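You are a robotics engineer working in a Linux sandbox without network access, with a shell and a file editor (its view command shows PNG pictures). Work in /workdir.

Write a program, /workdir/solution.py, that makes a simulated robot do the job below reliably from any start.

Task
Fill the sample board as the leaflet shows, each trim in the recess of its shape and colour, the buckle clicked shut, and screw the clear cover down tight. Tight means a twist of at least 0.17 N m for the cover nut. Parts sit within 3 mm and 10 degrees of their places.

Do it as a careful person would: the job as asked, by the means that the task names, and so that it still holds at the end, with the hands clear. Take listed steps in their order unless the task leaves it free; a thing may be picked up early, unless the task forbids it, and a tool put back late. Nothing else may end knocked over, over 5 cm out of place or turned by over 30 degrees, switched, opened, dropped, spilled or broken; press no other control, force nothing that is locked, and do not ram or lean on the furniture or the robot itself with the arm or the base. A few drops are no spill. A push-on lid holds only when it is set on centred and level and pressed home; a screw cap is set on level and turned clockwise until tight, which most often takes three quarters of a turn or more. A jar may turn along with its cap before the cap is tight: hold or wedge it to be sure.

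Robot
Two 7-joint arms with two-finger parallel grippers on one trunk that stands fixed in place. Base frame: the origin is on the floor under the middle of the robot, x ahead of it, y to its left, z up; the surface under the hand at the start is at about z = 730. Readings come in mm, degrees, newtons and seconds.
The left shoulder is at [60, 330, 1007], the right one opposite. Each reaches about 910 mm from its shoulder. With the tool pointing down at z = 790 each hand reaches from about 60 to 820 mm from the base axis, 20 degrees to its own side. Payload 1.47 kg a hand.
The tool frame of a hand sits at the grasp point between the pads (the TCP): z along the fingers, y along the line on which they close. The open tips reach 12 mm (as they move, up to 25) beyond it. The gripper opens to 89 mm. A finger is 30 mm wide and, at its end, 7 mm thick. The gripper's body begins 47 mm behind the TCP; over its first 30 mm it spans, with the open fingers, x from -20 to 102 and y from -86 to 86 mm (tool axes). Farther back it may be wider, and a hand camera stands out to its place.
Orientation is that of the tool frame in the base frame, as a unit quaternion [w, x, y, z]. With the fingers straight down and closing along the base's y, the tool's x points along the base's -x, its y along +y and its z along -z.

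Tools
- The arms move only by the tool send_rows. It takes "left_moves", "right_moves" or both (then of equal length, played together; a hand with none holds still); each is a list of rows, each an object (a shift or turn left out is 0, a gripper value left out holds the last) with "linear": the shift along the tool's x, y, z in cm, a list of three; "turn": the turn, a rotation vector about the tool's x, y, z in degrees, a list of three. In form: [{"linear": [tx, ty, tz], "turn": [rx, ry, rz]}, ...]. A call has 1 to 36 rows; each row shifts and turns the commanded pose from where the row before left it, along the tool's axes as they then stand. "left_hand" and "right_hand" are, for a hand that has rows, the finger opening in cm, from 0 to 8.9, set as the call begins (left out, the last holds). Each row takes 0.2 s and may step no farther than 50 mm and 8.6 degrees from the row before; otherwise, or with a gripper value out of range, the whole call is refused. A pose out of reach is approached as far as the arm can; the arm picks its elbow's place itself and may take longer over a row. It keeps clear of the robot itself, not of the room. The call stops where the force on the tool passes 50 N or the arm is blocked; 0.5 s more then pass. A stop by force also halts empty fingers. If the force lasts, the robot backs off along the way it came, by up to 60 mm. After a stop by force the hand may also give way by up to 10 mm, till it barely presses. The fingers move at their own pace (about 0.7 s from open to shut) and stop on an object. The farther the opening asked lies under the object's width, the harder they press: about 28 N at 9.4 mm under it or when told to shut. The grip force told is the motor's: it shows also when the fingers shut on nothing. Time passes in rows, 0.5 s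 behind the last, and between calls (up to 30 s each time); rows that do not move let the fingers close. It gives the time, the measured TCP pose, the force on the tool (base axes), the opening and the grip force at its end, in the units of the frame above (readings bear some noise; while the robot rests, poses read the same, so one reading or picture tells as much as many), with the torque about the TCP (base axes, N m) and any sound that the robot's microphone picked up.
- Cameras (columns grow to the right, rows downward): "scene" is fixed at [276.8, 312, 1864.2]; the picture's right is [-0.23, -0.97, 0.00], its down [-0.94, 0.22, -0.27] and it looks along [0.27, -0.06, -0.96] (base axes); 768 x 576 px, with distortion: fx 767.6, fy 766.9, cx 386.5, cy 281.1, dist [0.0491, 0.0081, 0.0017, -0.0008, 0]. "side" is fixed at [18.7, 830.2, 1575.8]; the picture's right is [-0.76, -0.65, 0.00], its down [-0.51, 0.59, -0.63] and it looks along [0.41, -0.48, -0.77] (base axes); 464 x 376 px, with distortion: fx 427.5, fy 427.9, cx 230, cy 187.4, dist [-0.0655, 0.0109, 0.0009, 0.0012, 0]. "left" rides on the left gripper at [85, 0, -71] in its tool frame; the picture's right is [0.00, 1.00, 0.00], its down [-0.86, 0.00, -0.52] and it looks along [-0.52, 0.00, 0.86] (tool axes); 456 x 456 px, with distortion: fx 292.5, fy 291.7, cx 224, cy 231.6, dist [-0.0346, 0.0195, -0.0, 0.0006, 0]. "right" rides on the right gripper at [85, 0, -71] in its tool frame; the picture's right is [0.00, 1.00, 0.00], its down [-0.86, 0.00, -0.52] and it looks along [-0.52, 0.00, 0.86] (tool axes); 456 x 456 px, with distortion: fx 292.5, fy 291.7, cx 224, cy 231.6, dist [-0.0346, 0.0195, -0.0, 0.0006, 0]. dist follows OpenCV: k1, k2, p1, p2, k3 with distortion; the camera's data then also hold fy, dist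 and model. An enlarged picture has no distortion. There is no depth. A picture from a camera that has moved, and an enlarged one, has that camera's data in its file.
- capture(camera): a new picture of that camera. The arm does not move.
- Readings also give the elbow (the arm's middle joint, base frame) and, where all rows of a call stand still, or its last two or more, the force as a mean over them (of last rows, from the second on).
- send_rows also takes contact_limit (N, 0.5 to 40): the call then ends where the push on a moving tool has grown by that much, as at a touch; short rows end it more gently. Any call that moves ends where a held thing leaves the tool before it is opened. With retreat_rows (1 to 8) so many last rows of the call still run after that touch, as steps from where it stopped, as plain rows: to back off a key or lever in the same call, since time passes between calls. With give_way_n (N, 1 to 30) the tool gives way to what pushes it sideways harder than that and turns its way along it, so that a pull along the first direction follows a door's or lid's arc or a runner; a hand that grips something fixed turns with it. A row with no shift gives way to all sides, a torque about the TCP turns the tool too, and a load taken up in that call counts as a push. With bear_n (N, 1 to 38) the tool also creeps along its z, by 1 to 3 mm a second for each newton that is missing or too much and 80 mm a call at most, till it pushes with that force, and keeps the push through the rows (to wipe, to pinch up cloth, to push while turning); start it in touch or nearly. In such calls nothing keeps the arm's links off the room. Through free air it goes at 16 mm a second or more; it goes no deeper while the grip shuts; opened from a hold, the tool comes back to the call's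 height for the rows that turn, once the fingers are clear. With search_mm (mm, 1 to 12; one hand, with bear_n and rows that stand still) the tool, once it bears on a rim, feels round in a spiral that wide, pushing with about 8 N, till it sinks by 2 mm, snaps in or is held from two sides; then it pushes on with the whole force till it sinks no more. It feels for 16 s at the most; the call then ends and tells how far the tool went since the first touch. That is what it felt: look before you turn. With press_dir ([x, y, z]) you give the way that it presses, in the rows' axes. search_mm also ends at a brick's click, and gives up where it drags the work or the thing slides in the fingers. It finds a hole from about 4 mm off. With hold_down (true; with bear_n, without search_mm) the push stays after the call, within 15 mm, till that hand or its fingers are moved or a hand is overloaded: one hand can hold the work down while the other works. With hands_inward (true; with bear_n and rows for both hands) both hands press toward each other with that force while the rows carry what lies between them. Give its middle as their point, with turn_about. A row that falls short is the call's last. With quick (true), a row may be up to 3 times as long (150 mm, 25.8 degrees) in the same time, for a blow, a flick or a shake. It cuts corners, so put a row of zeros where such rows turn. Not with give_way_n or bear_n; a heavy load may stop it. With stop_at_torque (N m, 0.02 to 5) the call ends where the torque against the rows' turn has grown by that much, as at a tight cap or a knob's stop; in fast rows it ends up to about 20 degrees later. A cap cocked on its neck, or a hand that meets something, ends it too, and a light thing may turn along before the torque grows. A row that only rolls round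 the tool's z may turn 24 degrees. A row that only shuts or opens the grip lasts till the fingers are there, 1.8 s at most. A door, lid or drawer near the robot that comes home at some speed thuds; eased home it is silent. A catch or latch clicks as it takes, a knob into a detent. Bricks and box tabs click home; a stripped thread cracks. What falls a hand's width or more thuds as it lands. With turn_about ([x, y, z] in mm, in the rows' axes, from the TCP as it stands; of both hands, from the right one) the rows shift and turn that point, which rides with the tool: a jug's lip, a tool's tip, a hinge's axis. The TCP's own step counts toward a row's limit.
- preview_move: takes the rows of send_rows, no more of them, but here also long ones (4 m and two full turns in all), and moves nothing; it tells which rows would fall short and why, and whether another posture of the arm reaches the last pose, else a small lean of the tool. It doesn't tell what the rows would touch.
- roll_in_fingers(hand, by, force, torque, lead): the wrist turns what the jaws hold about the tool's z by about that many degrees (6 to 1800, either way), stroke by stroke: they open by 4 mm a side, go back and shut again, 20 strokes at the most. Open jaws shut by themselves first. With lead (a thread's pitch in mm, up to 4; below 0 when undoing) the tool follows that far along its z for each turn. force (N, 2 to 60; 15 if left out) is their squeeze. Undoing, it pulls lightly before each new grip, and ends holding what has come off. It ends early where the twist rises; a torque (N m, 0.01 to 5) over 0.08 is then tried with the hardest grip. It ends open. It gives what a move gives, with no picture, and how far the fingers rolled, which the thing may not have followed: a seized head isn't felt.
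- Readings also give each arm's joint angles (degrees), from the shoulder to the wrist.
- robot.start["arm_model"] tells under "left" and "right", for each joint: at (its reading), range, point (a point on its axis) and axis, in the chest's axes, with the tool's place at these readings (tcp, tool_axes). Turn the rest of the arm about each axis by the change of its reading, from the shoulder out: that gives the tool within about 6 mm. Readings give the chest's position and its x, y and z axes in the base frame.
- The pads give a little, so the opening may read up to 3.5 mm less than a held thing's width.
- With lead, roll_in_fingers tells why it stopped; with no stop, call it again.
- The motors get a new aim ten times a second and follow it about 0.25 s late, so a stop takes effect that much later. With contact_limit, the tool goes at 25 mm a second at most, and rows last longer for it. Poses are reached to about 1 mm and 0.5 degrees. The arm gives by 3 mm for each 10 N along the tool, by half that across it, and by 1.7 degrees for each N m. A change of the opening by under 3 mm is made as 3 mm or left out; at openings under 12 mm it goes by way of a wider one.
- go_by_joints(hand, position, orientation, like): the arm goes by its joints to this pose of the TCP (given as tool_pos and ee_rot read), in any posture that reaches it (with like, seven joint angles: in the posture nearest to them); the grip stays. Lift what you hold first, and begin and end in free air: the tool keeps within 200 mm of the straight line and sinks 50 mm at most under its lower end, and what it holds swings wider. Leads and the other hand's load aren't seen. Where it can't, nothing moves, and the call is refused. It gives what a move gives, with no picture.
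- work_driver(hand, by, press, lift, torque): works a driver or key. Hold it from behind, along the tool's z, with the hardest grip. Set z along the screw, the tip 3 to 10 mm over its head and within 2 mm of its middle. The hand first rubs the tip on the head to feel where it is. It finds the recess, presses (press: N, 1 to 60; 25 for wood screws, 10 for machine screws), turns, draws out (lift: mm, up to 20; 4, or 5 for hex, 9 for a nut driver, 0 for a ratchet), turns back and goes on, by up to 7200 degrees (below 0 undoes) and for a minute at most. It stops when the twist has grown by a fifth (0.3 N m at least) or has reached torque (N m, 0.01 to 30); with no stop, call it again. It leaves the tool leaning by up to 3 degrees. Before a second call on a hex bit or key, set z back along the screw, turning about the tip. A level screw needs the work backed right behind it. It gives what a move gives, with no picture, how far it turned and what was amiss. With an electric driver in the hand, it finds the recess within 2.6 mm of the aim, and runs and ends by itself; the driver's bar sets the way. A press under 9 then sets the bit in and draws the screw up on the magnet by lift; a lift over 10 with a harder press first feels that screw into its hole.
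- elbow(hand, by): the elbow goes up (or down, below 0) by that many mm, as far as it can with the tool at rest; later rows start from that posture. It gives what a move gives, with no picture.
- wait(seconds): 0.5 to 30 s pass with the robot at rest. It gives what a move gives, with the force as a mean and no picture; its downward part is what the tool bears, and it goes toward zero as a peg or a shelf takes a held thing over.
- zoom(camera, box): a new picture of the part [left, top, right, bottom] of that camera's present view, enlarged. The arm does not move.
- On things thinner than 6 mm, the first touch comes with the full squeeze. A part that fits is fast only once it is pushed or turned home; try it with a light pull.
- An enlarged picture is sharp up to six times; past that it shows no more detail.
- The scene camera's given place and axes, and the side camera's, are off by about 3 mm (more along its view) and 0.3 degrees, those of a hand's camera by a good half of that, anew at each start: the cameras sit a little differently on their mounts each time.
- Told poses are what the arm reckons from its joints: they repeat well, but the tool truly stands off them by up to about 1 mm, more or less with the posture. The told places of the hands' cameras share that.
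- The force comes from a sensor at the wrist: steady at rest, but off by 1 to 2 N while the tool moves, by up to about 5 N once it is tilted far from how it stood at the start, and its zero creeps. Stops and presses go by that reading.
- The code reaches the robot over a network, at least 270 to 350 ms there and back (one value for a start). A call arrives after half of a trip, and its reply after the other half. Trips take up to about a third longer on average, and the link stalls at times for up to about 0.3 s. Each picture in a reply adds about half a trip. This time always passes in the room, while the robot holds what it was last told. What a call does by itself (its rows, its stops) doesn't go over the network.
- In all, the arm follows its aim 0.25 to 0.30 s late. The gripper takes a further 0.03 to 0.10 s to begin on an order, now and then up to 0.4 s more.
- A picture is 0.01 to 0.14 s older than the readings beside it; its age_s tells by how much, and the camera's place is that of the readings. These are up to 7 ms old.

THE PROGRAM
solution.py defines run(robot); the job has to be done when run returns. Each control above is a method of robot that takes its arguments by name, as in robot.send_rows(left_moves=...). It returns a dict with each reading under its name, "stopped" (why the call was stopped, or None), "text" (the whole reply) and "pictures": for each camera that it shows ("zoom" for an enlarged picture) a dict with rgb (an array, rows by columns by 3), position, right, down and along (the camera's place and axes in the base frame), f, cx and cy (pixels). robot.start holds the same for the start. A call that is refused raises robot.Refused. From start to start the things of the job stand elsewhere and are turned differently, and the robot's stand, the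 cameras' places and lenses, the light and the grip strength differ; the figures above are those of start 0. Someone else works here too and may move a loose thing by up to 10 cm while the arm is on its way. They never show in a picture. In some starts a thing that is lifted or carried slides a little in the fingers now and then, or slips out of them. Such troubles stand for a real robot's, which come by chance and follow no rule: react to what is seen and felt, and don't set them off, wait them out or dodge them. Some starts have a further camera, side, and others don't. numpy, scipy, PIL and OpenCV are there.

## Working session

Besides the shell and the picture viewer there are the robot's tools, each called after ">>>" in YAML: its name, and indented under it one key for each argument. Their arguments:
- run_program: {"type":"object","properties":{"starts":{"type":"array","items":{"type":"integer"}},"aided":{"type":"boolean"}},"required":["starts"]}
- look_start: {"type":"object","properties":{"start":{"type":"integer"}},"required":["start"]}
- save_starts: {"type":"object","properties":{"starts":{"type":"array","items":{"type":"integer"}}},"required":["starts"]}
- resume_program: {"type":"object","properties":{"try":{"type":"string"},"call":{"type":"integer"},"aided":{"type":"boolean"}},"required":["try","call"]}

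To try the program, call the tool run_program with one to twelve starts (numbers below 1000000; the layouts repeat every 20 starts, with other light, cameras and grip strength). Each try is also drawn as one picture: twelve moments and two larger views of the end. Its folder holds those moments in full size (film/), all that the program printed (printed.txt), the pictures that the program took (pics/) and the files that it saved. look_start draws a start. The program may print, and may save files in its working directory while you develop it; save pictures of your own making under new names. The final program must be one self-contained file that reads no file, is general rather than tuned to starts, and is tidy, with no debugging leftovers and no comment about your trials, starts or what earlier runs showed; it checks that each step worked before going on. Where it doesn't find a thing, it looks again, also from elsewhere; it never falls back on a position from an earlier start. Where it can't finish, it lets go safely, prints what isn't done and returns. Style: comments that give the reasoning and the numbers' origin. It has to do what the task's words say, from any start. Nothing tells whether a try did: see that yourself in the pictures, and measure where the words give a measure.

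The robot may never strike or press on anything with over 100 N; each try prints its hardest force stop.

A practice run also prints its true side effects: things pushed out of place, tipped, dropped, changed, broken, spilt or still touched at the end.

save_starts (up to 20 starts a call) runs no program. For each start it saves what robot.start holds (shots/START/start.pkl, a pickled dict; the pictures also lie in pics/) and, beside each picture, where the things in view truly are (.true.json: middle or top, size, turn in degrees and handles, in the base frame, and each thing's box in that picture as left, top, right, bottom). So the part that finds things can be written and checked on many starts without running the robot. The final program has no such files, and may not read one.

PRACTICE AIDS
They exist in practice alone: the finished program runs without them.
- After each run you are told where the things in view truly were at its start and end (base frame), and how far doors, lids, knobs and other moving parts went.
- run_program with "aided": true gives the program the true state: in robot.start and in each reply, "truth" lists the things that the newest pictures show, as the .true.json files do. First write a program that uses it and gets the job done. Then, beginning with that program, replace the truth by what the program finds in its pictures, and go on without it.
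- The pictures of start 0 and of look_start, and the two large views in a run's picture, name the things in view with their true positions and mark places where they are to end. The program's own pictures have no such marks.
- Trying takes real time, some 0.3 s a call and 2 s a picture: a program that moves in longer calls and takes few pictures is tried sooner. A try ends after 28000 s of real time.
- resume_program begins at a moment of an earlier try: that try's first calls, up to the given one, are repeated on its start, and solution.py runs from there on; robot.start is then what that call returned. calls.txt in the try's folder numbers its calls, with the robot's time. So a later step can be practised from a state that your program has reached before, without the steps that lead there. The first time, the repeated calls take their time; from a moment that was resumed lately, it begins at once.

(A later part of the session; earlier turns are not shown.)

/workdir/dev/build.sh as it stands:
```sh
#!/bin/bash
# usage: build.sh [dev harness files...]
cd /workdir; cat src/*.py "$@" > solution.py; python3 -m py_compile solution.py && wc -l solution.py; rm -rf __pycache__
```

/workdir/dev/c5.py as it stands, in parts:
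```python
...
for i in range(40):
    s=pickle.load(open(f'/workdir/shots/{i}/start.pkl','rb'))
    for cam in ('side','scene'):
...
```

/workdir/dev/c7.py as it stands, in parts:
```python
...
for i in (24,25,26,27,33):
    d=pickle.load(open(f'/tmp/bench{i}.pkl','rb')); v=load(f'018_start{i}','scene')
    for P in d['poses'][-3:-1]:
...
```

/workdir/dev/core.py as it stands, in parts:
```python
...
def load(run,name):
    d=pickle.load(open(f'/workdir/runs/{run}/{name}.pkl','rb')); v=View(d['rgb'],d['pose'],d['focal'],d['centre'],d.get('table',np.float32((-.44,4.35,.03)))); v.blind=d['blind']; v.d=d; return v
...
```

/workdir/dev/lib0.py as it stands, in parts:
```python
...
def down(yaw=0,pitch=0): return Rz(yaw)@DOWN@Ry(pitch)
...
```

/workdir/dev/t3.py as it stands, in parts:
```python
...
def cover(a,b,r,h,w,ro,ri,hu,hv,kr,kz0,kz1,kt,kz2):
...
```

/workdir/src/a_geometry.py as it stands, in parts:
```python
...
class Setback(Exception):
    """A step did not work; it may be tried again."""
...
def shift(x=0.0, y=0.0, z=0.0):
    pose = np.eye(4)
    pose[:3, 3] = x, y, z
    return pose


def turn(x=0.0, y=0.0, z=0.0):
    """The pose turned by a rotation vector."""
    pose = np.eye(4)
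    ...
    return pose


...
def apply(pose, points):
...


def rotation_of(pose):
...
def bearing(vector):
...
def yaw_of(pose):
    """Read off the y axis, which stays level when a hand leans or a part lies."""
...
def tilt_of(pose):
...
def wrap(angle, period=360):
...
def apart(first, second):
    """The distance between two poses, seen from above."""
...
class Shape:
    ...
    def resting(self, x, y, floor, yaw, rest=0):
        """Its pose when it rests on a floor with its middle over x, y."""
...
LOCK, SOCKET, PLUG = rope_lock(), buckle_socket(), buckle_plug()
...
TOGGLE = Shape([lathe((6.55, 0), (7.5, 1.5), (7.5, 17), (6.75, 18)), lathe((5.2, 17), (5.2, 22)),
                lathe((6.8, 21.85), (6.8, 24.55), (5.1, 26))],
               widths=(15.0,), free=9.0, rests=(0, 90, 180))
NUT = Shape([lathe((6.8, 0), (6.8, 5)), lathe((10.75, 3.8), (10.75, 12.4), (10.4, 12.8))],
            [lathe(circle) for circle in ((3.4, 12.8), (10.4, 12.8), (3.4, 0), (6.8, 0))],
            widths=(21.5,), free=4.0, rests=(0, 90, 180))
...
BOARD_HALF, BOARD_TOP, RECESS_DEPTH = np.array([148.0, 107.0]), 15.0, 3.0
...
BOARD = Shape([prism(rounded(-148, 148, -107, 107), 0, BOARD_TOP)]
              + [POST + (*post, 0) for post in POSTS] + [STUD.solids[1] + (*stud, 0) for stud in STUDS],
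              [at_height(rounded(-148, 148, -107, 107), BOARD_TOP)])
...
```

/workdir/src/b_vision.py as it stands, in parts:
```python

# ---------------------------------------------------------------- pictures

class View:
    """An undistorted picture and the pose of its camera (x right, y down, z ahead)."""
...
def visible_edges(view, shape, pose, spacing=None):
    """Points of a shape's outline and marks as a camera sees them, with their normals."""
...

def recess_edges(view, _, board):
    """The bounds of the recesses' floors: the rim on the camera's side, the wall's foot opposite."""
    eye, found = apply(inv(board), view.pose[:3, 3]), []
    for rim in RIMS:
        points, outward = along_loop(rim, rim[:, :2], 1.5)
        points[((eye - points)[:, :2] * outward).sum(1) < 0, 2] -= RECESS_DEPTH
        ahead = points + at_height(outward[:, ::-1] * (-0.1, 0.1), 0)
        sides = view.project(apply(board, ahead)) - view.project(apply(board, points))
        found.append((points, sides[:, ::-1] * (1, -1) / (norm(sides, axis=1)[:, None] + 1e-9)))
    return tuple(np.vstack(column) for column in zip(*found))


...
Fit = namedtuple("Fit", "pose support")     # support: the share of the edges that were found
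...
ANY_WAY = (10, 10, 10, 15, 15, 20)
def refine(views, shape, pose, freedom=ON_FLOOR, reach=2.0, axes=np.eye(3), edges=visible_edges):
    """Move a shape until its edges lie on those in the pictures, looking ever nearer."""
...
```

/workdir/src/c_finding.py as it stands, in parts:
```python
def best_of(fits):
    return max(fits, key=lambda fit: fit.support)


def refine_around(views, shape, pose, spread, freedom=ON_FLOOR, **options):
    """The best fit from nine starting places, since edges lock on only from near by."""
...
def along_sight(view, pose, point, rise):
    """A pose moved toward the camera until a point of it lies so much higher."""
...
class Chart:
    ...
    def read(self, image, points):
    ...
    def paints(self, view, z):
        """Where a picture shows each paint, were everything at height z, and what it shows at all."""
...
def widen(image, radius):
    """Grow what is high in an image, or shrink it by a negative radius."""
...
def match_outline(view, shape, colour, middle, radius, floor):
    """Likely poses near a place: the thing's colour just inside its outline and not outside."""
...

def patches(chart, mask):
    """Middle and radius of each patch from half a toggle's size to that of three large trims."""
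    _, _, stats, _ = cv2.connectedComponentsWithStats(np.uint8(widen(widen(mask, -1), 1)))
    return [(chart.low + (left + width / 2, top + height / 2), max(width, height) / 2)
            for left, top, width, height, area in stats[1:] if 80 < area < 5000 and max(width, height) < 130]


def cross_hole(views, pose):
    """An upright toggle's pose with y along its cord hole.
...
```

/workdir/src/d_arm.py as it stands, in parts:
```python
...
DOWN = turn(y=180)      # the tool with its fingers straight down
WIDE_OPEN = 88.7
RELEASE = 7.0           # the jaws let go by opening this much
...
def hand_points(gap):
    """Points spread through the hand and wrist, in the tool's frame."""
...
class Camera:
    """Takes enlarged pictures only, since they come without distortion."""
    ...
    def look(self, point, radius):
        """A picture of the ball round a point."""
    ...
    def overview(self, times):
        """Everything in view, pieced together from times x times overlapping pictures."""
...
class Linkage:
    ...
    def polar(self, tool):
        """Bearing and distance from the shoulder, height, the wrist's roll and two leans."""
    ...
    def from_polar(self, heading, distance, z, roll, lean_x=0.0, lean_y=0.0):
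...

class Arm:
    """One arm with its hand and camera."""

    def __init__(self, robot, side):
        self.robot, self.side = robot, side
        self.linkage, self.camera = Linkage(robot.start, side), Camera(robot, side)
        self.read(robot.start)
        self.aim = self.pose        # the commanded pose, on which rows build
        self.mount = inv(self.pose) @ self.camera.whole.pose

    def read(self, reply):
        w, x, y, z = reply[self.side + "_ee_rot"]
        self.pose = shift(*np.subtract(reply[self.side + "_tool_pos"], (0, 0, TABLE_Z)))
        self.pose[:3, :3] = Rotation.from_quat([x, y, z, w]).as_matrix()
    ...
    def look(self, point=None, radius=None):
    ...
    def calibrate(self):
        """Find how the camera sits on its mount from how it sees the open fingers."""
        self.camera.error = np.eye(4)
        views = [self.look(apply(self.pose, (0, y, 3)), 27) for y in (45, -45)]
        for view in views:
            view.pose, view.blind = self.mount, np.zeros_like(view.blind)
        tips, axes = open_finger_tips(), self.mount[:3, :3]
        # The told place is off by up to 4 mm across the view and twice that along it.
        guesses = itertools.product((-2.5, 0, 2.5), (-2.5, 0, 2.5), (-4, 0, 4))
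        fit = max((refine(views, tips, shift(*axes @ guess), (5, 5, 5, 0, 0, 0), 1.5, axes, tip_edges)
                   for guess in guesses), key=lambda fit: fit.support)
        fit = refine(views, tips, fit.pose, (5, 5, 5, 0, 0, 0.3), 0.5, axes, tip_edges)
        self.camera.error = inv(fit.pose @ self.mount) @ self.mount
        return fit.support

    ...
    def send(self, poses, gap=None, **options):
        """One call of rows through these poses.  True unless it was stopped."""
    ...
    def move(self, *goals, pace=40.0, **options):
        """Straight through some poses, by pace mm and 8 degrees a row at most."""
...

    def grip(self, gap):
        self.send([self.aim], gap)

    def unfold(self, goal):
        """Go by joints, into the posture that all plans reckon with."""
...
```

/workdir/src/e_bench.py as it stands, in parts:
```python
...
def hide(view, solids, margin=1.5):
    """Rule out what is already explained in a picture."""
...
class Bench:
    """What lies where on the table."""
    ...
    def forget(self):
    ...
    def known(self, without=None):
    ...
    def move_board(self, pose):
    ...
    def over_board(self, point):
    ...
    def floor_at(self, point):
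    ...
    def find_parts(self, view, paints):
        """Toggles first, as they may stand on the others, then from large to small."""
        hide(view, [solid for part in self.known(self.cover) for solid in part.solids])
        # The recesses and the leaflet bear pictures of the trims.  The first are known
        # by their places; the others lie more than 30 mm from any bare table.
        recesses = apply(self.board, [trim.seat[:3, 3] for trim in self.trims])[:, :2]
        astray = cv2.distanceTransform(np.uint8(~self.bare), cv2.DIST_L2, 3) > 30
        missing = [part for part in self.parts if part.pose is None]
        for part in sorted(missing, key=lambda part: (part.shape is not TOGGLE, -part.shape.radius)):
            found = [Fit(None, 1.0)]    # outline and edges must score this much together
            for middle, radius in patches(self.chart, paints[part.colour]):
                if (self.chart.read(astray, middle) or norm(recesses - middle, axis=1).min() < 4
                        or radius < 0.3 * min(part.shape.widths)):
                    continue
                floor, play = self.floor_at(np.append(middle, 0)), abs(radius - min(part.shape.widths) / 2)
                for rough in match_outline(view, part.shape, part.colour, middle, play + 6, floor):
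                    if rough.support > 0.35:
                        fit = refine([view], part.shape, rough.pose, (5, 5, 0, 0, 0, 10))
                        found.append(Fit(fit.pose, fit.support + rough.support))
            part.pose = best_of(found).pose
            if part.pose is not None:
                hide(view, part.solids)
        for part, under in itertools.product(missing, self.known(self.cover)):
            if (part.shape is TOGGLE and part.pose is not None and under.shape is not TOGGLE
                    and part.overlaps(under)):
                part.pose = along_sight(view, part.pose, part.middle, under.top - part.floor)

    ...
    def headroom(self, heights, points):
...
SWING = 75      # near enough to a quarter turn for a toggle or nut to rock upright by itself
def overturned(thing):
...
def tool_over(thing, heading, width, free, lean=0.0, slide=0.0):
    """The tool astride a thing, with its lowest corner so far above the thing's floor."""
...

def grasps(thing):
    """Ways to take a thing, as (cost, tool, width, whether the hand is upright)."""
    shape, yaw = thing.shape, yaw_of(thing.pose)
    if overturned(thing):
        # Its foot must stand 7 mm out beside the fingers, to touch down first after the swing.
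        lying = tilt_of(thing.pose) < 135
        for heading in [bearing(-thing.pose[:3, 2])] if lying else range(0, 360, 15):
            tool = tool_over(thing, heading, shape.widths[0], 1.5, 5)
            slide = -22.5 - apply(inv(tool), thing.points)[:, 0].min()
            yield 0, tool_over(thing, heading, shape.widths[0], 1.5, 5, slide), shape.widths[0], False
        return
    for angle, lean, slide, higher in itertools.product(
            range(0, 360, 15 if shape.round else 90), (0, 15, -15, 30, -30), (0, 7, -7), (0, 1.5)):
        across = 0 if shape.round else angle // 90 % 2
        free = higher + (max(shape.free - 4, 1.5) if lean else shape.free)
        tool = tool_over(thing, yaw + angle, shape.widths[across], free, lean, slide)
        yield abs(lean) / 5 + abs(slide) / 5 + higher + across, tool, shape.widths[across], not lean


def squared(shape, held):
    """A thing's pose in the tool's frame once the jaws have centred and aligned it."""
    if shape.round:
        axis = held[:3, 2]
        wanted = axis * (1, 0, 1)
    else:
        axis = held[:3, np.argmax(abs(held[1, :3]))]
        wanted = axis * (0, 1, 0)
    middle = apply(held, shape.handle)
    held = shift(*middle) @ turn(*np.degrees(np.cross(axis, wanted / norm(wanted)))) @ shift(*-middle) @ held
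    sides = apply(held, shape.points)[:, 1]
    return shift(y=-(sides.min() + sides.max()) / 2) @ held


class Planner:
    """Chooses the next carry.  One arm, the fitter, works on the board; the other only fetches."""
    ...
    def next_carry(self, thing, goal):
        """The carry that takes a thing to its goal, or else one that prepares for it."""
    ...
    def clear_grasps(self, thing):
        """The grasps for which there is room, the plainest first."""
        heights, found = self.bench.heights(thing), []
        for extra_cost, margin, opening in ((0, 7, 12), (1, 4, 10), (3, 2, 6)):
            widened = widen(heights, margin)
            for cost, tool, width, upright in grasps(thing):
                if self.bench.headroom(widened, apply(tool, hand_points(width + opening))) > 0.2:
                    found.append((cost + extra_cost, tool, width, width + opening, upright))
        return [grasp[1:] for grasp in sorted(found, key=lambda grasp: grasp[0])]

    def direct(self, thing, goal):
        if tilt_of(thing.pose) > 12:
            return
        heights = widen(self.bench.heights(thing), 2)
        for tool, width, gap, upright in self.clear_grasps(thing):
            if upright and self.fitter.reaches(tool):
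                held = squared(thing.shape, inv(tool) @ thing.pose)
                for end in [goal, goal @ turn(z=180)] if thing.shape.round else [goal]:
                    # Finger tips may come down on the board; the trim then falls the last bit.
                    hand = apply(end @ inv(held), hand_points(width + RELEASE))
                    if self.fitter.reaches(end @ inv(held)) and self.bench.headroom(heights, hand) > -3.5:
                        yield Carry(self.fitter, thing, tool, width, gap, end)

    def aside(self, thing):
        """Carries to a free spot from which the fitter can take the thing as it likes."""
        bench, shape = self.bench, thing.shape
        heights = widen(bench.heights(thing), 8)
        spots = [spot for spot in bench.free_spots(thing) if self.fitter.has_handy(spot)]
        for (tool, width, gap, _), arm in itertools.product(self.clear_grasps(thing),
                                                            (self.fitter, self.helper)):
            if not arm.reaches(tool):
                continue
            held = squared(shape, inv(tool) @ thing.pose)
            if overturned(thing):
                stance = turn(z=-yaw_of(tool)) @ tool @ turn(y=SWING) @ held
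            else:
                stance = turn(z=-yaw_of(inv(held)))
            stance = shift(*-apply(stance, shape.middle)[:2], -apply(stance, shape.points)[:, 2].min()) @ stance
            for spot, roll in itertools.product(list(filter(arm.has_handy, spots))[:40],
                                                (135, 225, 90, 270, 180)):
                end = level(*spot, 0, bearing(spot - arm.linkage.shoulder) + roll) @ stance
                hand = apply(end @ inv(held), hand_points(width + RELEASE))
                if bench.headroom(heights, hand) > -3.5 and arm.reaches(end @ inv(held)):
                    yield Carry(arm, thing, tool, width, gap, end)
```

```bash
cd /workdir && python3 - <<'EOF'
p='src/e_bench.py'; s=open(p).read()
old=s[s.index("            found = [Fit(None, 1.0)]"):s.index("            if part.pose is not None:\n                hide(view")]
s=s.replace(old,'''            likely, half_width = [], min(part.shape.widths) / 2
            for middle, radius in patches(self.chart, paints[part.colour]):
                if (radius > 0.6 * half_width and not self.chart.read(astray, middle)
                        and norm(recesses - middle, axis=1).min() > 4):
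                    likely += match_outline(view, part.shape, part.colour, middle, abs(radius - half_width) + 6,
                                            self.floor_at(np.append(middle, 0)))
            fit = best_of(confirm([view], part.shape, rough, (5, 5, 0, 0, 0, 10)) for rough in likeliest(likely))
            part.pose = fit.pose if fit.support > 0.45 else None
''')
open(p,'w').write(s)
p='src/c_finding.py'; s=open(p).read()
s=s.replace('''    return max(fits, key=lambda fit: fit.support)
''','''    return max(fits, key=lambda fit: fit.support, default=Fit(None, 0.0))
''')
s=s.replace('''def patches(''','''def likeliest(fits):
    return [fit for fit in fits if fit.support > max(best_of(fits).support - 0.3, 0.25)]


def confirm(views, shape, rough, freedom):
    """Refine a likely pose and rate it: edges count most, and overturned things are rare."""
    fit = refine(views, shape, rough.pose, freedom)
    return Fit(fit.pose, 0.75 * fit.support + 0.25 * rough.support - 0.04 * (tilt_of(fit.pose) > 45))


def patches(''')
open(p,'w').write(s)
p='src/b_vision.py'; s=open(p).read()
s=s.replace('''def recess_edges(''','''def proud_edges(view, shape, pose):
    """The edges of a trim that show when its foot is in a recess."""
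    points, normals = visible_edges(view, shape, pose)
    proud = points[:, 2] > RECESS_DEPTH - 0.5
    return points[proud], normals[proud]


def recess_edges(''')
open(p,'w').write(s)
p='src/d_arm.py'; s=open(p).read()
s=s.replace('''        self.mount = inv(self.pose) @ self.camera.whole.pose
''','''        self.mount = inv(self.pose) @ self.camera.whole.pose
        # At rest the hand hangs beside the trunk, out of the other's way and the cameras' view.
        self.rest = self.linkage.from_polar(70 if side == "left" else -70, 330, 320, 180)
        self.hold = None
''')
s=s.replace('''class Arm:''','''# What a hand holds, its pose in the tool's frame, and its width between the jaws.
Hold = namedtuple("Hold", "thing pose width")


class Arm:''')
s=s.replace('''        fit = max((refine(views, tips, shift(*axes @ guess), (5, 5, 5, 0, 0, 0), 1.5, axes, tip_edges)
                   for guess in guesses), key=lambda fit: fit.support)
''','''        fit = best_of(refine(views, tips, shift(*axes @ guess), (5, 5, 5, 0, 0, 0), 1.5, axes, tip_edges)
                      for guess in guesses)
''')
s=s.replace('''    def grip(self, gap):
        self.send([self.aim], gap)
''','''    def rise(self, height, **options):
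        return self.move(shift(z=height) @ self.aim, **options)

    def grip(self, gap):
        self.send([self.aim], gap)

    def bringing(self, pose):
        """The tool's pose that brings the held thing to a pose."""
        return pose @ inv(self.hold.pose)

    def carried(self):
        return self.pose @ self.hold.pose

    def release(self):
        self.hold.thing.pose, width, self.hold = self.carried(), self.hold.width, None
        self.grip(width + RELEASE)

    def raise_elbow(self):
        """Left to itself the elbow sags sideways over many moves."""
        if abs(self.joints[2]) > 30:
            self.read(self.robot.elbow(hand=self.side, by=300))
''')
open(p,'w').write(s)
EOF
cat > src/f_job.py <<'EOF'


# ---------------------------------------------------------------- handling

class Handler:
    """Looks for things, takes them up and puts them down."""

    def __init__(self, robot):
        self.arms = [Arm(robot, side) for side in ("left", "right")]
        self.cameras = [Camera(robot, name) for name in ("scene", "side")
                        if name in robot.start["pictures"]]
        self.bench = Bench()

    @property
    def fitter(self):
        return self.arms[0]

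    def get_ready(self):
        for arm in self.arms:
            arm.unfold(arm.rest)
            arm.calibrate()
        self.survey()
        self.arms.sort(key=lambda arm: norm(self.bench.board[:2, 3] - arm.linkage.shoulder))
        # The board, measured by the hand, shows how far the scene camera's told pose is off.
        scene, as_told = self.cameras[0], self.bench.board
        self.measure_board()
        scene.error = inv(scene.whole.pose) @ self.bench.board @ inv(as_told) @ scene.whole.pose
        self.survey()

    def overviews(self):
        """Pictures of the table: from the fixed cameras, then from each hand as it sweeps round."""
        for camera in self.cameras:
            yield camera.overview(3)
        for arm in self.arms:
            inward = -np.sign(arm.linkage.shoulder[1])
            for heading, distance in ((-20, 400), (15, 330), (50, 400), (35, 580), (5, 560)):
                self.travel(arm, arm.linkage.from_polar(inward * heading, distance, 230, 180), WIDE_OPEN)
                yield arm.look()

    def survey(self, wanted=None):
        """Find everything afresh, and go on looking until the board and a wanted thing are found."""
        self.stand_back()
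        self.bench.forget()
        for view in self.overviews():
            self.bench.survey(view)
            if self.bench.board is not None and (wanted is None or wanted.pose is not None):
                return
        raise Setback(f"the {'board' if self.bench.board is None else wanted.name} is nowhere to be seen")

    def stand_back(self, but=None):
        for arm in self.arms:
            if arm is not but and apart(arm.aim, arm.rest) > 10:
                self.pass_over(arm, arm.rest)

    def travel(self, arm, goal, gap=None):
        self.stand_back(but=arm)
        self.pass_over(arm, goal, gap)
        arm.raise_elbow()

    def pass_over(self, arm, goal, gap=None):
        """Go to a pose with 12 mm to spare over all things, and no higher, in case the load slips."""
        heights = widen(self.bench.heights(arm.hold and arm.hold.thing), 12)
        outline = np.vstack([hand_points(round(arm.gap)), hand_points(round(gap or arm.gap))])
        if arm.hold:
            outline = np.vstack([outline, apply(arm.hold.pose, arm.hold.thing.shape.points)])
        route = arm.route(arm.aim, goal)
        # Each stretch is tried at five places, and both its ends rise to what it needs.
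        needs = np.array([max(pose[2, 3] + 12 - self.bench.headroom(heights, apply(pose, outline))
                              for pose in (between(first, last, share) for share in np.linspace(0, 1, 5)))
                          for first, last in zip(route, route[1:])])
        needs = np.maximum(np.r_[needs[0], needs], np.r_[needs, needs[-1]])
        arch = np.minimum(np.maximum.accumulate(needs), np.maximum.accumulate(needs[::-1])[::-1])
        route = [shift(z=max(z - pose[2, 3], 0)) @ pose for pose, z in zip(route, arch)]
        if not arm.move(*route, goal, gap=gap) or norm((inv(goal) @ arm.pose)[:3, 3]) > 6:
            raise Setback(f"the {arm.side} hand did not get where it should")

    def hover(self, arm, tool):
        """A pose 45 mm back along the fingers, or higher where things stand in the way."""
        pose = tool @ shift(z=-45)
        room = self.bench.headroom(widen(self.bench.heights(), 10), apply(pose, hand_points(round(arm.gap))))
        return shift(z=max(8 - room, 0)) @ pose

    def two_views(self, arm, tool, point, radius, gap=None, leaving=False):
        """Pictures of a place from two rolls of the wrist, 70 degrees apart, which give depth."""
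        aside = tool @ turn(z=70 if arm.linkage.polar(tool)[3] > 180 else -70)
        views = []
        for pose in (tool, aside) if leaving else (aside, tool):
            self.travel(arm, self.hover(arm, pose), gap)
            views.append(arm.look(point, radius))
        return views

    def measure_board(self):
        """Measure the whole board from two opposite sides, so that the camera's tilt cancels."""
        arm, board, views = self.fitter, self.bench.board, []
        heading, distance = arm.linkage.polar(board @ DOWN)[:2]
        for roll in (270, 90):
            self.travel(arm, arm.linkage.from_polar(heading, distance, 190, roll), WIDE_OPEN)
            views.append(arm.look())
        fits = [refine_around([view], BOARD, shift(z=-board[2, 3]) @ board, 6, (9, 9, 1, 0, 0, 3), reach=4.0)
                for view in views]
        if min(fit.support for fit in fits) < 0.6:
            raise Setback("the board is not where it was")
        self.bench.move_board(between(fits[0].pose, fits[1].pose, 0.5))
        return views

    def track_board(self, views, thing):
        """The board lies loose, so its recesses are measured anew next to each piece of work."""
        masks = [view.blind.copy() for view in views]
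        for view in views:
            hide(view, [solid for part in self.bench.known(self.bench.cover) for solid in part.solids], 0.3)
        fit = refine_around(views, BOARD, self.bench.board, 3, (3, 3, 0.3 * len(views), 0, 0, 1),
                            reach=1.5, edges=recess_edges)
        for view, mask in zip(views, masks):
            view.blind = mask
        if fit.support < 0.45:
            raise Setback("the board is not where it was")
        self.bench.move_board(fit.pose)

    def measure(self, arm, thing, tool, gap):
        """Find a thing's exact pose, near where it is thought to lie."""
        shape = thing.shape
        views = self.two_views(arm, tool, thing.middle, shape.radius + 20, gap)
        for view in views:
            hide(view, [solid for other in self.bench.known(thing) for solid in other.solids
                        if other.top > thing.middle[2] and apart(other.pose, thing.pose) < 70])
        first, second = (likeliest(match_outline(view, shape, thing.colour, thing.middle[:2], 14, thing.floor))
                         for view in views)
        likely = [Fit(thing.pose, 0.5)]
        if first and second:
            # Its height is where the lines of sight to its middle cross.
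            points = [apply(best_of(fits).pose, shape.middle) for fits in (first, second)]
            slopes = [(view.pose[:3, 3] - point) / (view.pose[2, 3] - point[2]) for view, point in zip(views, points)]
            rise = np.linalg.lstsq(np.c_[slopes[0], -slopes[1]], points[1] - points[0], rcond=None)[0][1]
            likely += [Fit(along_sight(views[1], fit.pose, points[1], rise), fit.support) for fit in second]
        fit = best_of(confirm(views, shape, rough, (5, 5, 5, 0, 0, 10)) for rough in likely)
        if fit.support < 0.8:
            tilts = [(0, 0)] + [(15, 0), (-15, 0), (0, 15), (0, -15)] * (fit.support < 0.6)
            leaning = best_of(confirm(views, shape, Fit(tilted(shape, rough.pose, *tilt), rough.support), ANY_WAY)
                              for rough in likely for tilt in tilts)
            fit = leaning if leaning.support > fit.support + 0.06 else fit
        if fit.support < 0.5:
            raise Setback(f"the {thing.name} is not where it was")
        thing.pose = fit.pose
        if shape is TOGGLE and not overturned(thing):
            thing.pose = cross_hole(views, thing.pose)

    def take(self, carry):
        arm, thing, shape = carry.arm, carry.thing, carry.thing.shape
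        self.travel(arm, shift(z=thing.top - thing.floor + 6) @ carry.tool, carry.gap)
        arm.move(carry.tool, pace=4, contact_limit=4)
        if arm.pose[2, 3] > carry.tool[2, 3] + 2.5:
            raise Setback(f"the fingers met something beside the {thing.name}")
        fit = refine_around([arm.look(thing.middle, shape.radius + 6)], shape, thing.pose, 1,
                            (3, 3, 0.2, 0, 0, 0 if shape.round else 3), reach=1.0)
        if fit.support < 0.35:
            raise Setback(f"the {thing.name} is not between the fingers")
        arm.grip(carry.width - 12)      # the full squeeze comes at 9.4 mm under the width
        arm.hold = Hold(thing, squared(shape, inv(arm.pose) @ fit.pose), carry.width)
        arm.rise(15, pace=8)
        self.feel_hold(arm)

    def feel_hold(self, arm):
        if abs(arm.gap - arm.hold.width) > 4:
            raise Setback(f"the {arm.hold.thing.name} is not in the hand as it should be")

    def see_hold(self, arm):
        """Measure how the held thing sits; it can only slide and swivel between the pads."""
        self.feel_hold(arm)
        shape, axes = arm.hold.thing.shape, arm.pose[:3, :3]
        view = arm.look(apply(arm.carried(), shape.middle), shape.radius + 8)
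        view.blind[:] = False
        fit = best_of(refine([view], shape, arm.pose @ shift(x) @ arm.hold.pose,
                             (3, 1, 0.05, 0.5, 0.3, 0 if shape.round else 3), 1.0, axes) for x in (0, -1, 1))
        arm.hold = arm.hold._replace(pose=inv(arm.pose) @ fit.pose)

    def lower(self, arm, pose, gap=6.0):
        """Bring the held thing down to a pose, the last few mm slowly; tell how far off it stops."""
        arm.move(shift(z=gap) @ arm.bringing(pose), pace=5, contact_limit=6)
        arm.move(shift(z=-2.5) @ arm.bringing(pose), pace=1, contact_limit=3)
        return arm.carried()[:3, 3] - pose[:3, 3]

    def put_aside(self, carry):
        arm = carry.arm
        self.travel(arm, shift(z=15) @ arm.bringing(carry.goal))
        self.feel_hold(arm)
        self.lower(arm, carry.goal)
        arm.release()
        arm.rise(30)
        rest = 90 * round(tilt_of(carry.goal) / 90)
        carry.thing.pose = carry.thing.shape.resting(
            *carry.thing.middle[:2], 0, bearing(carry.goal[:3, 2]) if rest else yaw_of(carry.goal), rest)

    def fetch(self, thing, seat):
        """Get a thing into the fitter's hand, held so that it can go to a place on the board."""
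        planner = Planner(self.bench, *self.arms)
        for _ in range(10):
            intended = planner.next_carry(thing, self.bench.board @ seat)
            self.measure(intended.arm, intended.thing, intended.tool, intended.gap)
            carry = planner.next_carry(thing, self.bench.board @ seat)
            if (carry.arm, carry.thing) != (intended.arm, intended.thing):
                continue    # each hand grasps only what its own camera has measured
            self.take(carry)
            if self.bench.over_board(carry.goal[:3, 3]):
                return inv(self.bench.board) @ carry.goal
            self.put_aside(carry)
        raise Setback(f"the {thing.name} could not be got ready")


# ---------------------------------------------------------------- the job

class Job(Handler):

    def is_seated(self, trim, tool):
        views = self.two_views(self.fitter, tool, apply(self.bench.board @ trim.seat, (0, 0, 5)), 60, leaving=True)
        trim.pose = self.bench.board @ trim.seat
        self.track_board(views, trim)
        seat = self.bench.board @ trim.seat
        fit = best_of(refine(views, trim.shape, shift(z=z) @ seat, (3, 3, 2, 6, 6, 0 if trim.shape.round else 6),
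                             1.5, edges=proud_edges) for z in (0, 2))
        if fit.support < 0.45:
            raise Setback(f"the {trim.name} is not at its recess")
        trim.pose = cross_hole(views, fit.pose) if trim.shape is TOGGLE else fit.pose
        off = inv(seat) @ trim.pose
        return (norm(off[:2, 3]) < 1.8 and off[2, 3] < 1.0 and abs(wrap(yaw_of(off), 180)) < 6
                and tilt_of(off) < (5 if trim.shape.round else 2.5))

    def seat_trim(self, trim):
        arm, bench = self.fitter, self.bench
        for _ in range(4):
            trim.seat = self.fetch(trim, trim.seat)
            self.travel(arm, shift(z=18) @ arm.bringing(bench.board @ trim.seat))
            self.see_hold(arm)
            trim.pose = arm.carried()
            self.track_board([arm.look(apply(bench.board @ trim.seat, (0, 0, 3)), 70)], trim)
            self.lower(arm, bench.board @ trim.seat)
            arm.release()
            if self.is_seated(trim, arm.aim):
                return
        raise Setback(f"the {trim.name} does not go into its recess")
EOF
python3 - <<'EOF'
p='/workdir/src/c_finding.py'; s=open(p).read()
s=s.replace('''def likeliest(''','''def tilted(shape, pose, about_x, about_y):
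    middle = apply(pose, shape.middle)
    return shift(*middle) @ turn(about_x, about_y) @ shift(*-middle) @ pose


def likeliest(''')
open(p,'w').write(s)
EOF
cat > dev/h1.py <<'EOF'

# ---- dev harness
import pickle, time, os, traceback, sys, functools
np.set_printoptions(precision=2,suppress=True,linewidth=200)
class H: f=None; t0=time.time(); n=0; truth={}; clock=0; depth=0; calls=0; job=None
def log(*a):
    if H.f is None: H.f=open('log.txt','w')
    print(f'{H.calls:4d} {H.clock:5.0f}'+' '*H.depth,*a,file=H.f,flush=True)
def show(pose): return 'None' if pose is None else f'{pose[:3,3]} yaw {wrap(yaw_of(pose)):.1f} tilt {tilt_of(pose):.1f}'
def vs_truth(thing,pose):
    if not H.truth or thing.shape in (NUT,PLUG): return ''
    m=apply(pose,thing.shape.middle); t=min(H.truth,key=lambda t:norm(np.array(t['centre'])-(0,0,730)-m))
    return f"truth err {m-t['centre']+(0,0,730)} {wrap(yaw_of(pose)-t['yaw']+(90 if thing.shape is SOCKET else 0),180):.0f} tilt {t['tilt']}"
class Spy:
    def __init__(s,robot): s.r=robot; s.start=robot.start; s.Refused=robot.Refused
    def __getattr__(s,k):
        def call(**kw):
            r=getattr(s.r,k)(**kw); H.calls+=1; H.clock=r.get('clock',H.clock)
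            if k=='zoom' and r.get('truth'): H.truth=r['truth'] if isinstance(r['truth'],list) else r['truth']['things']
            for l in r['text'].splitlines():
                if 'heard' in l: log('!!',l)
            if r.get('stopped') and not ('contact_limit' in kw or 'stop_at_torque' in kw) or 'left the' in str(r.get('stopped')): log('!! stopped',k,r['stopped'])
            return r
        return call
def hook(cls,name,after=None,before=None):
    f=getattr(cls,name)
    def g(*a,**k):
        b=before(*a,**k) if before else None
        try: r=f(*a,**k)
        except Setback as e: log('SETBACK in',name,e); raise
        if after: after(r,b,*a,**k)
        return r
    setattr(cls,name,g)
def keepview(v,b,s,*a,**k):
    H.n+=1; v.n=H.n; os.makedirs('views',exist_ok=True)
    pickle.dump(dict(rgb=cv2.imencode('.png',v.rgb)[1],pose=v.pose,focal=v.focal,centre=v.centre,blind=np.packbits(v.blind),table=v.table,tool=getattr(s,'pose',None),gap=getattr(s,'gap',None),held=s.hold.pose if getattr(s,'hold',None) else None,board=H.job.bench.board,poses={t.name:t.pose for t in H.job.bench.known()}),open(f'views/{H.n}.pkl','wb'))
_best_of=best_of; H.sup=[]
def best_of(fits):
    f=_best_of(fits); fr=sys._getframe(1).f_code.co_name
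    if fr not in ('likeliest','<listcomp>'): H.sup.append(round(float(f.support),2))
    return f
def sups(): s,H.sup=H.sup,[]; return f'sup {s[-4:]} view {H.n}'
hook(Arm,'look',keepview); hook(Camera,'overview',lambda v,b,s,n: keepview(v,b,s) if n==3 else None)
hook(Arm,'calibrate',lambda r,b,s: log('cal',s.side,round(r,2),s.camera.error[:3,3]))
hook(Arm,'raise_elbow',lambda r,b,s: log('elbow',b,'->',s.joints) if abs(b[2])>30 else None,lambda s:s.joints)
hook(Handler,'__init__',lambda r,b,s,robot: setattr(H,'job',s))
hook(Bench,'survey',lambda r,b,s,v: log('survey',show(s.board),'missing',[p.name for p in s.parts+[s.cover] if p.pose is None],sups()))
hook(Handler,'measure_board',lambda r,b,s: log('board',show(s.bench.board),sups()))
hook(Handler,'track_board',lambda r,b,s,V,t: log('  track',(s.bench.board@t.seat-b@t.seat)[:3,3],round(yaw_of(s.bench.board)-yaw_of(b),2),sups()),lambda s,*a:s.bench.board)
hook(Handler,'measure',lambda r,b,s,arm,t,*a: log(' measure',t.name,arm.side,show(t.pose),'moved',t.middle-b,vs_truth(t,t.pose),sups()),lambda s,arm,t,*a:t.middle)
hook(Handler,'take',lambda r,b,s,c: log(' take',c.thing.name,'polar',c.arm.linkage.polar(c.tool).round(),'gap',c.gap,c.arm.gap,'held',c.arm.hold.pose[:3,3],'to',show(c.goal),sups()))
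hook(Handler,'see_hold',lambda r,b,s,arm: log('  hold',(arm.hold.pose-b)[:3,3],rotation_of(arm.hold.pose@inv(b)),vs_truth(arm.hold.thing,arm.carried()),sups()),lambda s,arm:arm.hold.pose)
hook(Handler,'lower',lambda r,b,s,arm,*a,**k: log('  lower',r,'F',arm.force))
hook(Job,'is_seated',lambda r,b,s,t,*a: log('SEATED' if r else 'NOT seated',t.name,show(inv(s.bench.board@t.seat)@t.pose),vs_truth(t,t.pose),sups()))
EOF
cat > dev/e1.py <<'EOF'
def run(robot):
    try:
        job=Job(Spy(robot)); job.get_ready()
        for t in job.bench.trims:
            for k in range(3):
                try: job.seat_trim(t); t.done=True; break
                except Setback as e:
                    log(e)
                    for a in job.arms:
                        if a.hold: a.release()
                    job.survey(t)
    except Exception: log(traceback.format_exc())
    log('real',time.time()-H.t0)
    print(' '*3000)
EOF
python3 - <<'EOF'
p='/workdir/dev/core.py'; s=open(p).read()
s+='''
def view(run,n):
    d=pickle.load(open(glob.glob(f'/workdir/runs/{run}*/views/{n}.pkl')[0],'rb')); rgb=cv2.imdecode(d['rgb'],1); v=View(rgb,d['pose'],d['focal'],d['centre'],d['table']); v.blind=np.unpackbits(d['blind'])[:rgb[...,0].size].reshape(rgb.shape[:2])>0; v.d=d; return v
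'''
open(p,'w').write(s)
EOF
dev/build.sh dev/h1.py dev/e1.py
cd dev; cat > c8.py <<'EOF'
from core import *
class R: pass
for i in sys.argv[1:]:
    R.start=pickle.load(open(f'/workdir/shots/{i}/start.pkl','rb')); h=Handler(R); b=h.bench; d=pickle.load(open(f'/tmp/bench{i}.pkl','rb'))
    for p,P in zip(b.parts+[b.cover],d.pop('poses')): p.pose=P
    b.__dict__.update(d); b.board[2,3]=0; pl=Planner(b,*h.arms); o=[]; t0=time.time()
    for t in b.parts:
        if t.shape is NUT: b.cover.done=True; b.move_board(b.board)
        for k in range(6):
            try: c=pl.next_carry(t,b.board@t.seat@shift(30 if t is b.plug else 0))
            except Setback as e: o.append(str(e)); break
            p=c.arm.linkage.polar(c.tool)
            if b.over_board(c.goal[:3,3]): o.append('.' if c.gap-c.width>11 else f'({c.gap-c.width:.0f})'); break
            o.append(f'{c.arm.side[0]}:{c.thing.name.replace(" ","_")}'+(f'[lean {norm(p[4:]):.0f}]' if norm(p[4:])>1 else '')+('' if c.gap-c.width>11 else f'({c.gap-c.width:.0f})'))
            rest=90*round(tilt_of(c.goal)/90); c.thing.pose=c.thing.shape.resting(*c.goal[:2,3],0,yaw_of(c.goal),rest)
        t.done=True; b.move_board(b.board)
    print(i,round(time.time()-t0),' '.join(o))
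EOF
python3 c8.py 21 24 25 26 27 33 34 35 37 38
```

```text
1507 solution.py
21 6 . . . (10) . . . . . . . . . . . r:buckle_plug . . .
24 6 . . . r:red_rope_lock . . . . . . . . . . . . r:buckle_plug . . .
25 11 r:blue_rope_lock . . . . . . r:25_mm_strap_ring . . . . . . r:pink_toggle . . . r:buckle_plug . . .
26 18 r:blue_rope_lock . . . r:red_rope_lock . . r:38_mm_strap_ring . r:25_mm_strap_ring . . . r:25_mm_ladder_buckle . . l:orange_toggle . r:pink_toggle . . . r:buckle_plug . . l:near_cover_nut[lean 5] .
27 10 . r:green_rope_lock[lean 15](10) . r:yellow_rope_lock . . . . . . . . . . (10) . no hand can get at the orange toggle r:buckle_plug . . .
33 11 r:blue_rope_lock . l:orange_toggle . l:yellow_rope_lock . . . . . . . . . . r:pink_toggle . . . . . .
34 11 r:blue_rope_lock . . . . . . . . . . . . l:pink_toggle[lean 5] . . r:orange_toggle . r:buckle_plug . . .
35 9 . (10) r:yellow_rope_lock[lean 15] . r:purple_toggle . l:white_rope_lock . . . . . . . . . . (6) r:buckle_plug . . .
37 7 . . . r:red_rope_lock . . . r:25_mm_strap_ring . . . . . . . . . r:buckle_plug . l:far_cover_nut[lean 5] l:far_cover_nut[lean 5] . no hand can get at the near cover nut
38 9 . . . . r:white_rope_lock . . . . . . . . . . . . . r:near_cover_nut .
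```

```bash
cd /workdir && python3 - <<'EOF'
p='src/e_bench.py'; s=open(p).read()
old=s[s.index("def grasps(thing):"):s.index("def squared(")]
s=s.replace(old,'''def grasps(thing):
    """Ways to take a thing, as (cost, tool, width, kind)."""
    shape = thing.shape
    if overturned(thing) and tilt_of(thing.pose) < 135:
        first, angles = bearing(-thing.pose[:3, 2]), [0, 180]
        uprighting = [first]
    else:
        first, angles = yaw_of(thing.pose), range(0, 360, 15 if shape.round else 90)
        uprighting = angles if overturned(thing) else []
    for heading in uprighting:
        # Its foot must stand 7 mm out beside the fingers, to touch down first after the swing.
        tool = tool_over(thing, heading, shape.widths[0], 1.5, 5)
        slide = -22.5 - apply(inv(tool), thing.points)[:, 0].min()
        yield -10, tool_over(thing, heading, shape.widths[0], 1.5, 5, slide), shape.widths[0], "swing"
    for angle, lean, slide, higher in itertools.product(angles, (0, 15, -15, 30, -30), (0, 7, -7), (0, 1.5)):
        across = 0 if shape.round else angle // 90 % 2
        free = 1.5 if overturned(thing) else max(shape.free - 4, 1.5) if lean else shape.free
        tool = tool_over(thing, first + angle, shape.widths[across], free + higher, lean, slide)
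        cost = abs(lean) / 5 + abs(slide) / 5 + higher + across
        yield cost, tool, shape.widths[across], "leaning" if lean else "upright"


''')
s=s.replace("for cost, tool, width, upright in grasps(thing):","for cost, tool, width, kind in grasps(thing):").replace("width + opening, upright))","width + opening, kind))")
s=s.replace('''gap, upright in self.clear_grasps(thing):
            if upright and''','''gap, kind in self.clear_grasps(thing):
            if kind == "upright" and''')
s=s.replace("for (tool, width, gap, _), arm in","for (tool, width, gap, kind), arm in")
s=s.replace('''            if overturned(thing):
                stance = turn(z=-yaw_of(tool)) @ tool @ turn(y=SWING) @ held
            else:
                stance = turn(z=-yaw_of(inv(held)))
''','''            if overturned(thing):
                stance = turn(z=-yaw_of(tool)) @ tool @ turn(y=SWING * (kind == "swing")) @ held
            else:
                stance = turn(z=-yaw_of(inv(held)))
''')
open(p,'w').write(s)
EOF
dev/build.sh dev/h1.py dev/e1.py; cd dev; python3 c8.py 27
```

```text
1510 solution.py
27 9 . r:green_rope_lock[lean 15](10) . r:yellow_rope_lock . . . . . . . . . . (10) . l:orange_toggle[lean 15](10) l:orange_toggle[lean 5] . r:buckle_plug . . .
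```

>>> run_program:
  starts: [0]
  aided: true

```text
start 0: the program ran to its end; ended at 90 s after 42 calls; force stops 0; side effects: none; picture: runs/019_start0/film.png
truly, at the start (base frame, mm): sample rope lock middle [346.0, 138.0, 736.0], turned -75.0 degrees; sample rope lock middle [406.0, 9.0, 736.0], turned 149.0 degrees; sample rope lock middle [334.0, 34.0, 736.0], turned -130.0 degrees; sample rope lock middle [524.0, -184.0, 736.0], turned 56.0 degrees; sample rope lock middle [738.0, 49.0, 736.0], turned 119.0 degrees; narrow ladder buckle middle [508.0, -7.0, 753.0], turned -88.0 degrees; medium ladder buckle middle [510.0, -67.0, 753.0], turned -88.0 degrees; wide ladder buckle middle [506.0, 68.0, 753.0], turned -88.0 degrees; narrow strap ring middle [571.0, 79.0, 752.0], turned -88.0 degrees; medium strap ring middle [575.0, -66.0, 752.0], turned -88.0 degrees; wide strap ring middle [573.0, 9.0, 752.0], turned -88.0 degrees; barrel toggle middle [443.0, -93.0, 743.0], turned -92.0 degrees; barrel toggle middle [312.0, 226.0, 743.0], turned 136.0 degrees; barrel toggle middle [367.0, -145.0, 743.0], turned 98.0 degrees; buckle socket middle [396.0, -77.0, 737.0], turned 11.0 degrees; board cover middle [539.0, 604.0, 743.0], turned 3.0 degrees
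truly, at the end (base frame, mm): sample rope lock middle [346.0, 138.0, 736.0], turned -75.0 degrees; sample rope lock middle [406.0, 9.0, 736.0], turned 149.0 degrees; sample rope lock middle [334.0, 34.0, 736.0], turned -130.0 degrees; sample rope lock middle [524.0, -184.0, 736.0], turned 56.0 degrees; sample rope lock middle [738.0, 49.0, 736.0], turned 119.0 degrees; narrow ladder buckle middle [508.0, -7.0, 753.0], turned -88.0 degrees; medium ladder buckle middle [510.0, -67.0, 753.0], turned -88.0 degrees; wide ladder buckle middle [506.0, 68.0, 753.0], turned -88.0 degrees; narrow strap ring middle [571.0, 79.0, 752.0], turned -88.0 degrees; medium strap ring middle [575.0, -66.0, 752.0], turned -88.0 degrees; wide strap ring middle [573.0, 9.0, 752.0], turned -88.0 degrees; barrel toggle middle [443.0, -93.0, 743.0], turned -92.0 degrees; barrel toggle middle [312.0, 226.0, 743.0], turned 136.0 degrees; barrel toggle middle [367.0, -145.0, 743.0], turned 98.0 degrees; buckle socket middle [396.0, -77.0, 737.0], turned 11.0 degrees; board cover middle [539.0, 604.0, 743.0], turned 3.0 degrees
```

```bash
cd /workdir; cut -c1-230 runs/019_start0/log.txt
```

```text
   3     4 cal left 0.94 [ 1.52  0.93 -5.82]
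   6    10 cal right 0.98 [-0.54 -0.7   0.08]
  15    10 survey [520.67 301.47   2.79] yaw -90.1 tilt 0.0 missing [] sup [0.82, 0.81, 0.72, 0.67] view 5
  17    36 elbow [-40.2   1.7  44.  123.7  -1.5  54.9  91. ] -> [-40.2   1.7  44.  123.7  -1.5  54.8  90.9]
  23    46 elbow [-38.2   1.8  42.  123.6  -1.3  54.9 -88.8] -> [-38.2   1.8  42.  123.6  -1.3  54.9 -88.7]
  27    46 board [515.01 298.6    0.15] yaw -90.1 tilt 0.0 sup [0.97, 0.96] view 7
  37    57 survey [515.02 298.6    0.15] yaw -90.1 tilt 0.0 missing [] sup [0.8, 0.8, 0.72, 0.67] view 8
  39    85 elbow [  8.7  62.8  35.7  58.1 -49.6  63.6   6.1] -> [ 16.9  58.8  18.1  59.3 -32.8  58.2   0.6]
  42    89 Traceback (most recent call last):
  File "solution.py", line 1502, in run
    try: job.seat_trim(t); t.done=True; break
         ~~~~~~~~~~~~~^^^
  File "solution.py", line 1433, in seat_trim
    trim.seat = self.fetch(trim, trim.seat)
                ~~~~~~~~~~^^^^^^^^^^^^^^^^^
  File "solution.py", line 1401, in fetch
    self.measure(intended.arm, intended.thing, intended.tool, intended.gap)
    ~~~~~~~~~~~~^^^^^^^^^^^^^^^^^^^^^^^^^^^^^^^^^^^^^^^^^^^^^^^^^^^^^^^^^^^
  File "solution.py", line 1471, in g
    try: r=f(*a,**k)
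           ~^^^^^^^^
  File "solution.py", line 1340, in measure
    tilts = [(0, 0)] + [(15, 0), (-15, 0), (0, 15), (0, -15)] * (fit.support < 0.6)
                       ~~~~~~~~~~~~~~~~~~~~~~~~~~~~~~~~~~~~~~~^~~~~~~~~~~~~~~~~~~~~
TypeError: can't multiply sequence by non-int of type 'numpy.bool'

  42    89 real 94.99248504638672
```

```bash
cd /workdir && python3 - <<'EOF'
p='src/f_job.py'; s=open(p).read()
s=s.replace("tilts = [(0, 0)] + [(15, 0), (-15, 0), (0, 15), (0, -15)] * (fit.support < 0.6)","tilts = [(0, 0)] if fit.support > 0.6 else [(0, 0), (15, 0), (-15, 0), (0, 15), (0, -15)]")
s=s.replace('''            arm.unfold(arm.rest)
            arm.calibrate()
''','''            plain = arm.calibrate() > 0.85
            arm.unfold(arm.rest)
            if not plain:
                arm.calibrate()     # now against another background
''')
open(p,'w').write(s)
p='src/d_arm.py'; s=open(p).read()
s=s.replace("if abs(self.joints[2]) > 30:","if abs(np.prod(np.sin(np.radians(self.joints[1:3])))) > 0.4:")
open(p,'w').write(s)
p='dev/h1.py'; s=open(p).read()
s=s.replace("log('elbow',b,'->',s.joints) if abs(b[2])>30 else None","log('elbow',b.round(),'->',s.joints.round()) if b is not s.joints and abs(s.joints[2])>30 else None")
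open(p,'w').write(s)
EOF
dev/build.sh dev/h1.py dev/e1.py
```

```text
1512 solution.py
```

>>> run_program:
  starts: [0]
  aided: true

```text
start 0: the program ran to its end; ended at 961 s after 478 calls; force stops 0; side effects: none; picture: runs/020_start0/film.png
truly, at the start (base frame, mm): sample rope lock middle [346.0, 138.0, 736.0], turned -75.0 degrees; sample rope lock middle [406.0, 9.0, 736.0], turned 149.0 degrees; sample rope lock middle [334.0, 34.0, 736.0], turned -130.0 degrees; sample rope lock middle [524.0, -184.0, 736.0], turned 56.0 degrees; sample rope lock middle [738.0, 49.0, 736.0], turned 119.0 degrees; narrow ladder buckle middle [508.0, -7.0, 753.0], turned -88.0 degrees; medium ladder buckle middle [510.0, -67.0, 753.0], turned -88.0 degrees; wide ladder buckle middle [506.0, 68.0, 753.0], turned -88.0 degrees; narrow strap ring middle [571.0, 79.0, 752.0], turned -88.0 degrees; medium strap ring middle [575.0, -66.0, 752.0], turned -88.0 degrees; wide strap ring middle [573.0, 9.0, 752.0], turned -88.0 degrees; barrel toggle middle [443.0, -93.0, 743.0], turned -92.0 degrees; barrel toggle middle [312.0, 226.0, 743.0], turned 136.0 degrees; barrel toggle middle [367.0, -145.0, 743.0], turned 98.0 degrees; buckle socket middle [396.0, -77.0, 737.0], turned 11.0 degrees; board cover middle [539.0, 604.0, 743.0], turned 3.0 degrees
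truly, at the end (base frame, mm): sample rope lock middle [589.0, 400.0, 748.0], turned -90.0 degrees; sample rope lock middle [589.0, 350.0, 748.0], turned -90.0 degrees; sample rope lock middle [589.0, 300.0, 748.0], turned -90.0 degrees; sample rope lock middle [588.0, 251.0, 748.0], turned -90.0 degrees; sample rope lock middle [589.0, 200.0, 748.0], turned -90.0 degrees; narrow ladder buckle middle [527.0, 418.0, 746.0], turned -90.0 degrees; medium ladder buckle middle [528.0, 380.0, 746.0], turned -90.0 degrees; wide ladder buckle middle [345.0, 446.0, 734.0], turned 157.0 degrees; narrow strap ring middle [527.0, 278.0, 745.0], turned -91.0 degrees; medium strap ring middle [527.0, 239.0, 745.0], turned -89.0 degrees; wide strap ring middle [528.0, 189.0, 745.0], turned -90.0 degrees; barrel toggle middle [457.0, 405.0, 755.0], turned 90.0 degrees; barrel toggle middle [457.0, 367.0, 755.0], turned -90.0 degrees; barrel toggle middle [457.0, 329.0, 755.0], turned 91.0 degrees; buckle socket middle [457.0, 258.0, 749.0], turned 0.0 degrees; board cover middle [539.0, 604.0, 743.0], turned 3.0 degrees
```

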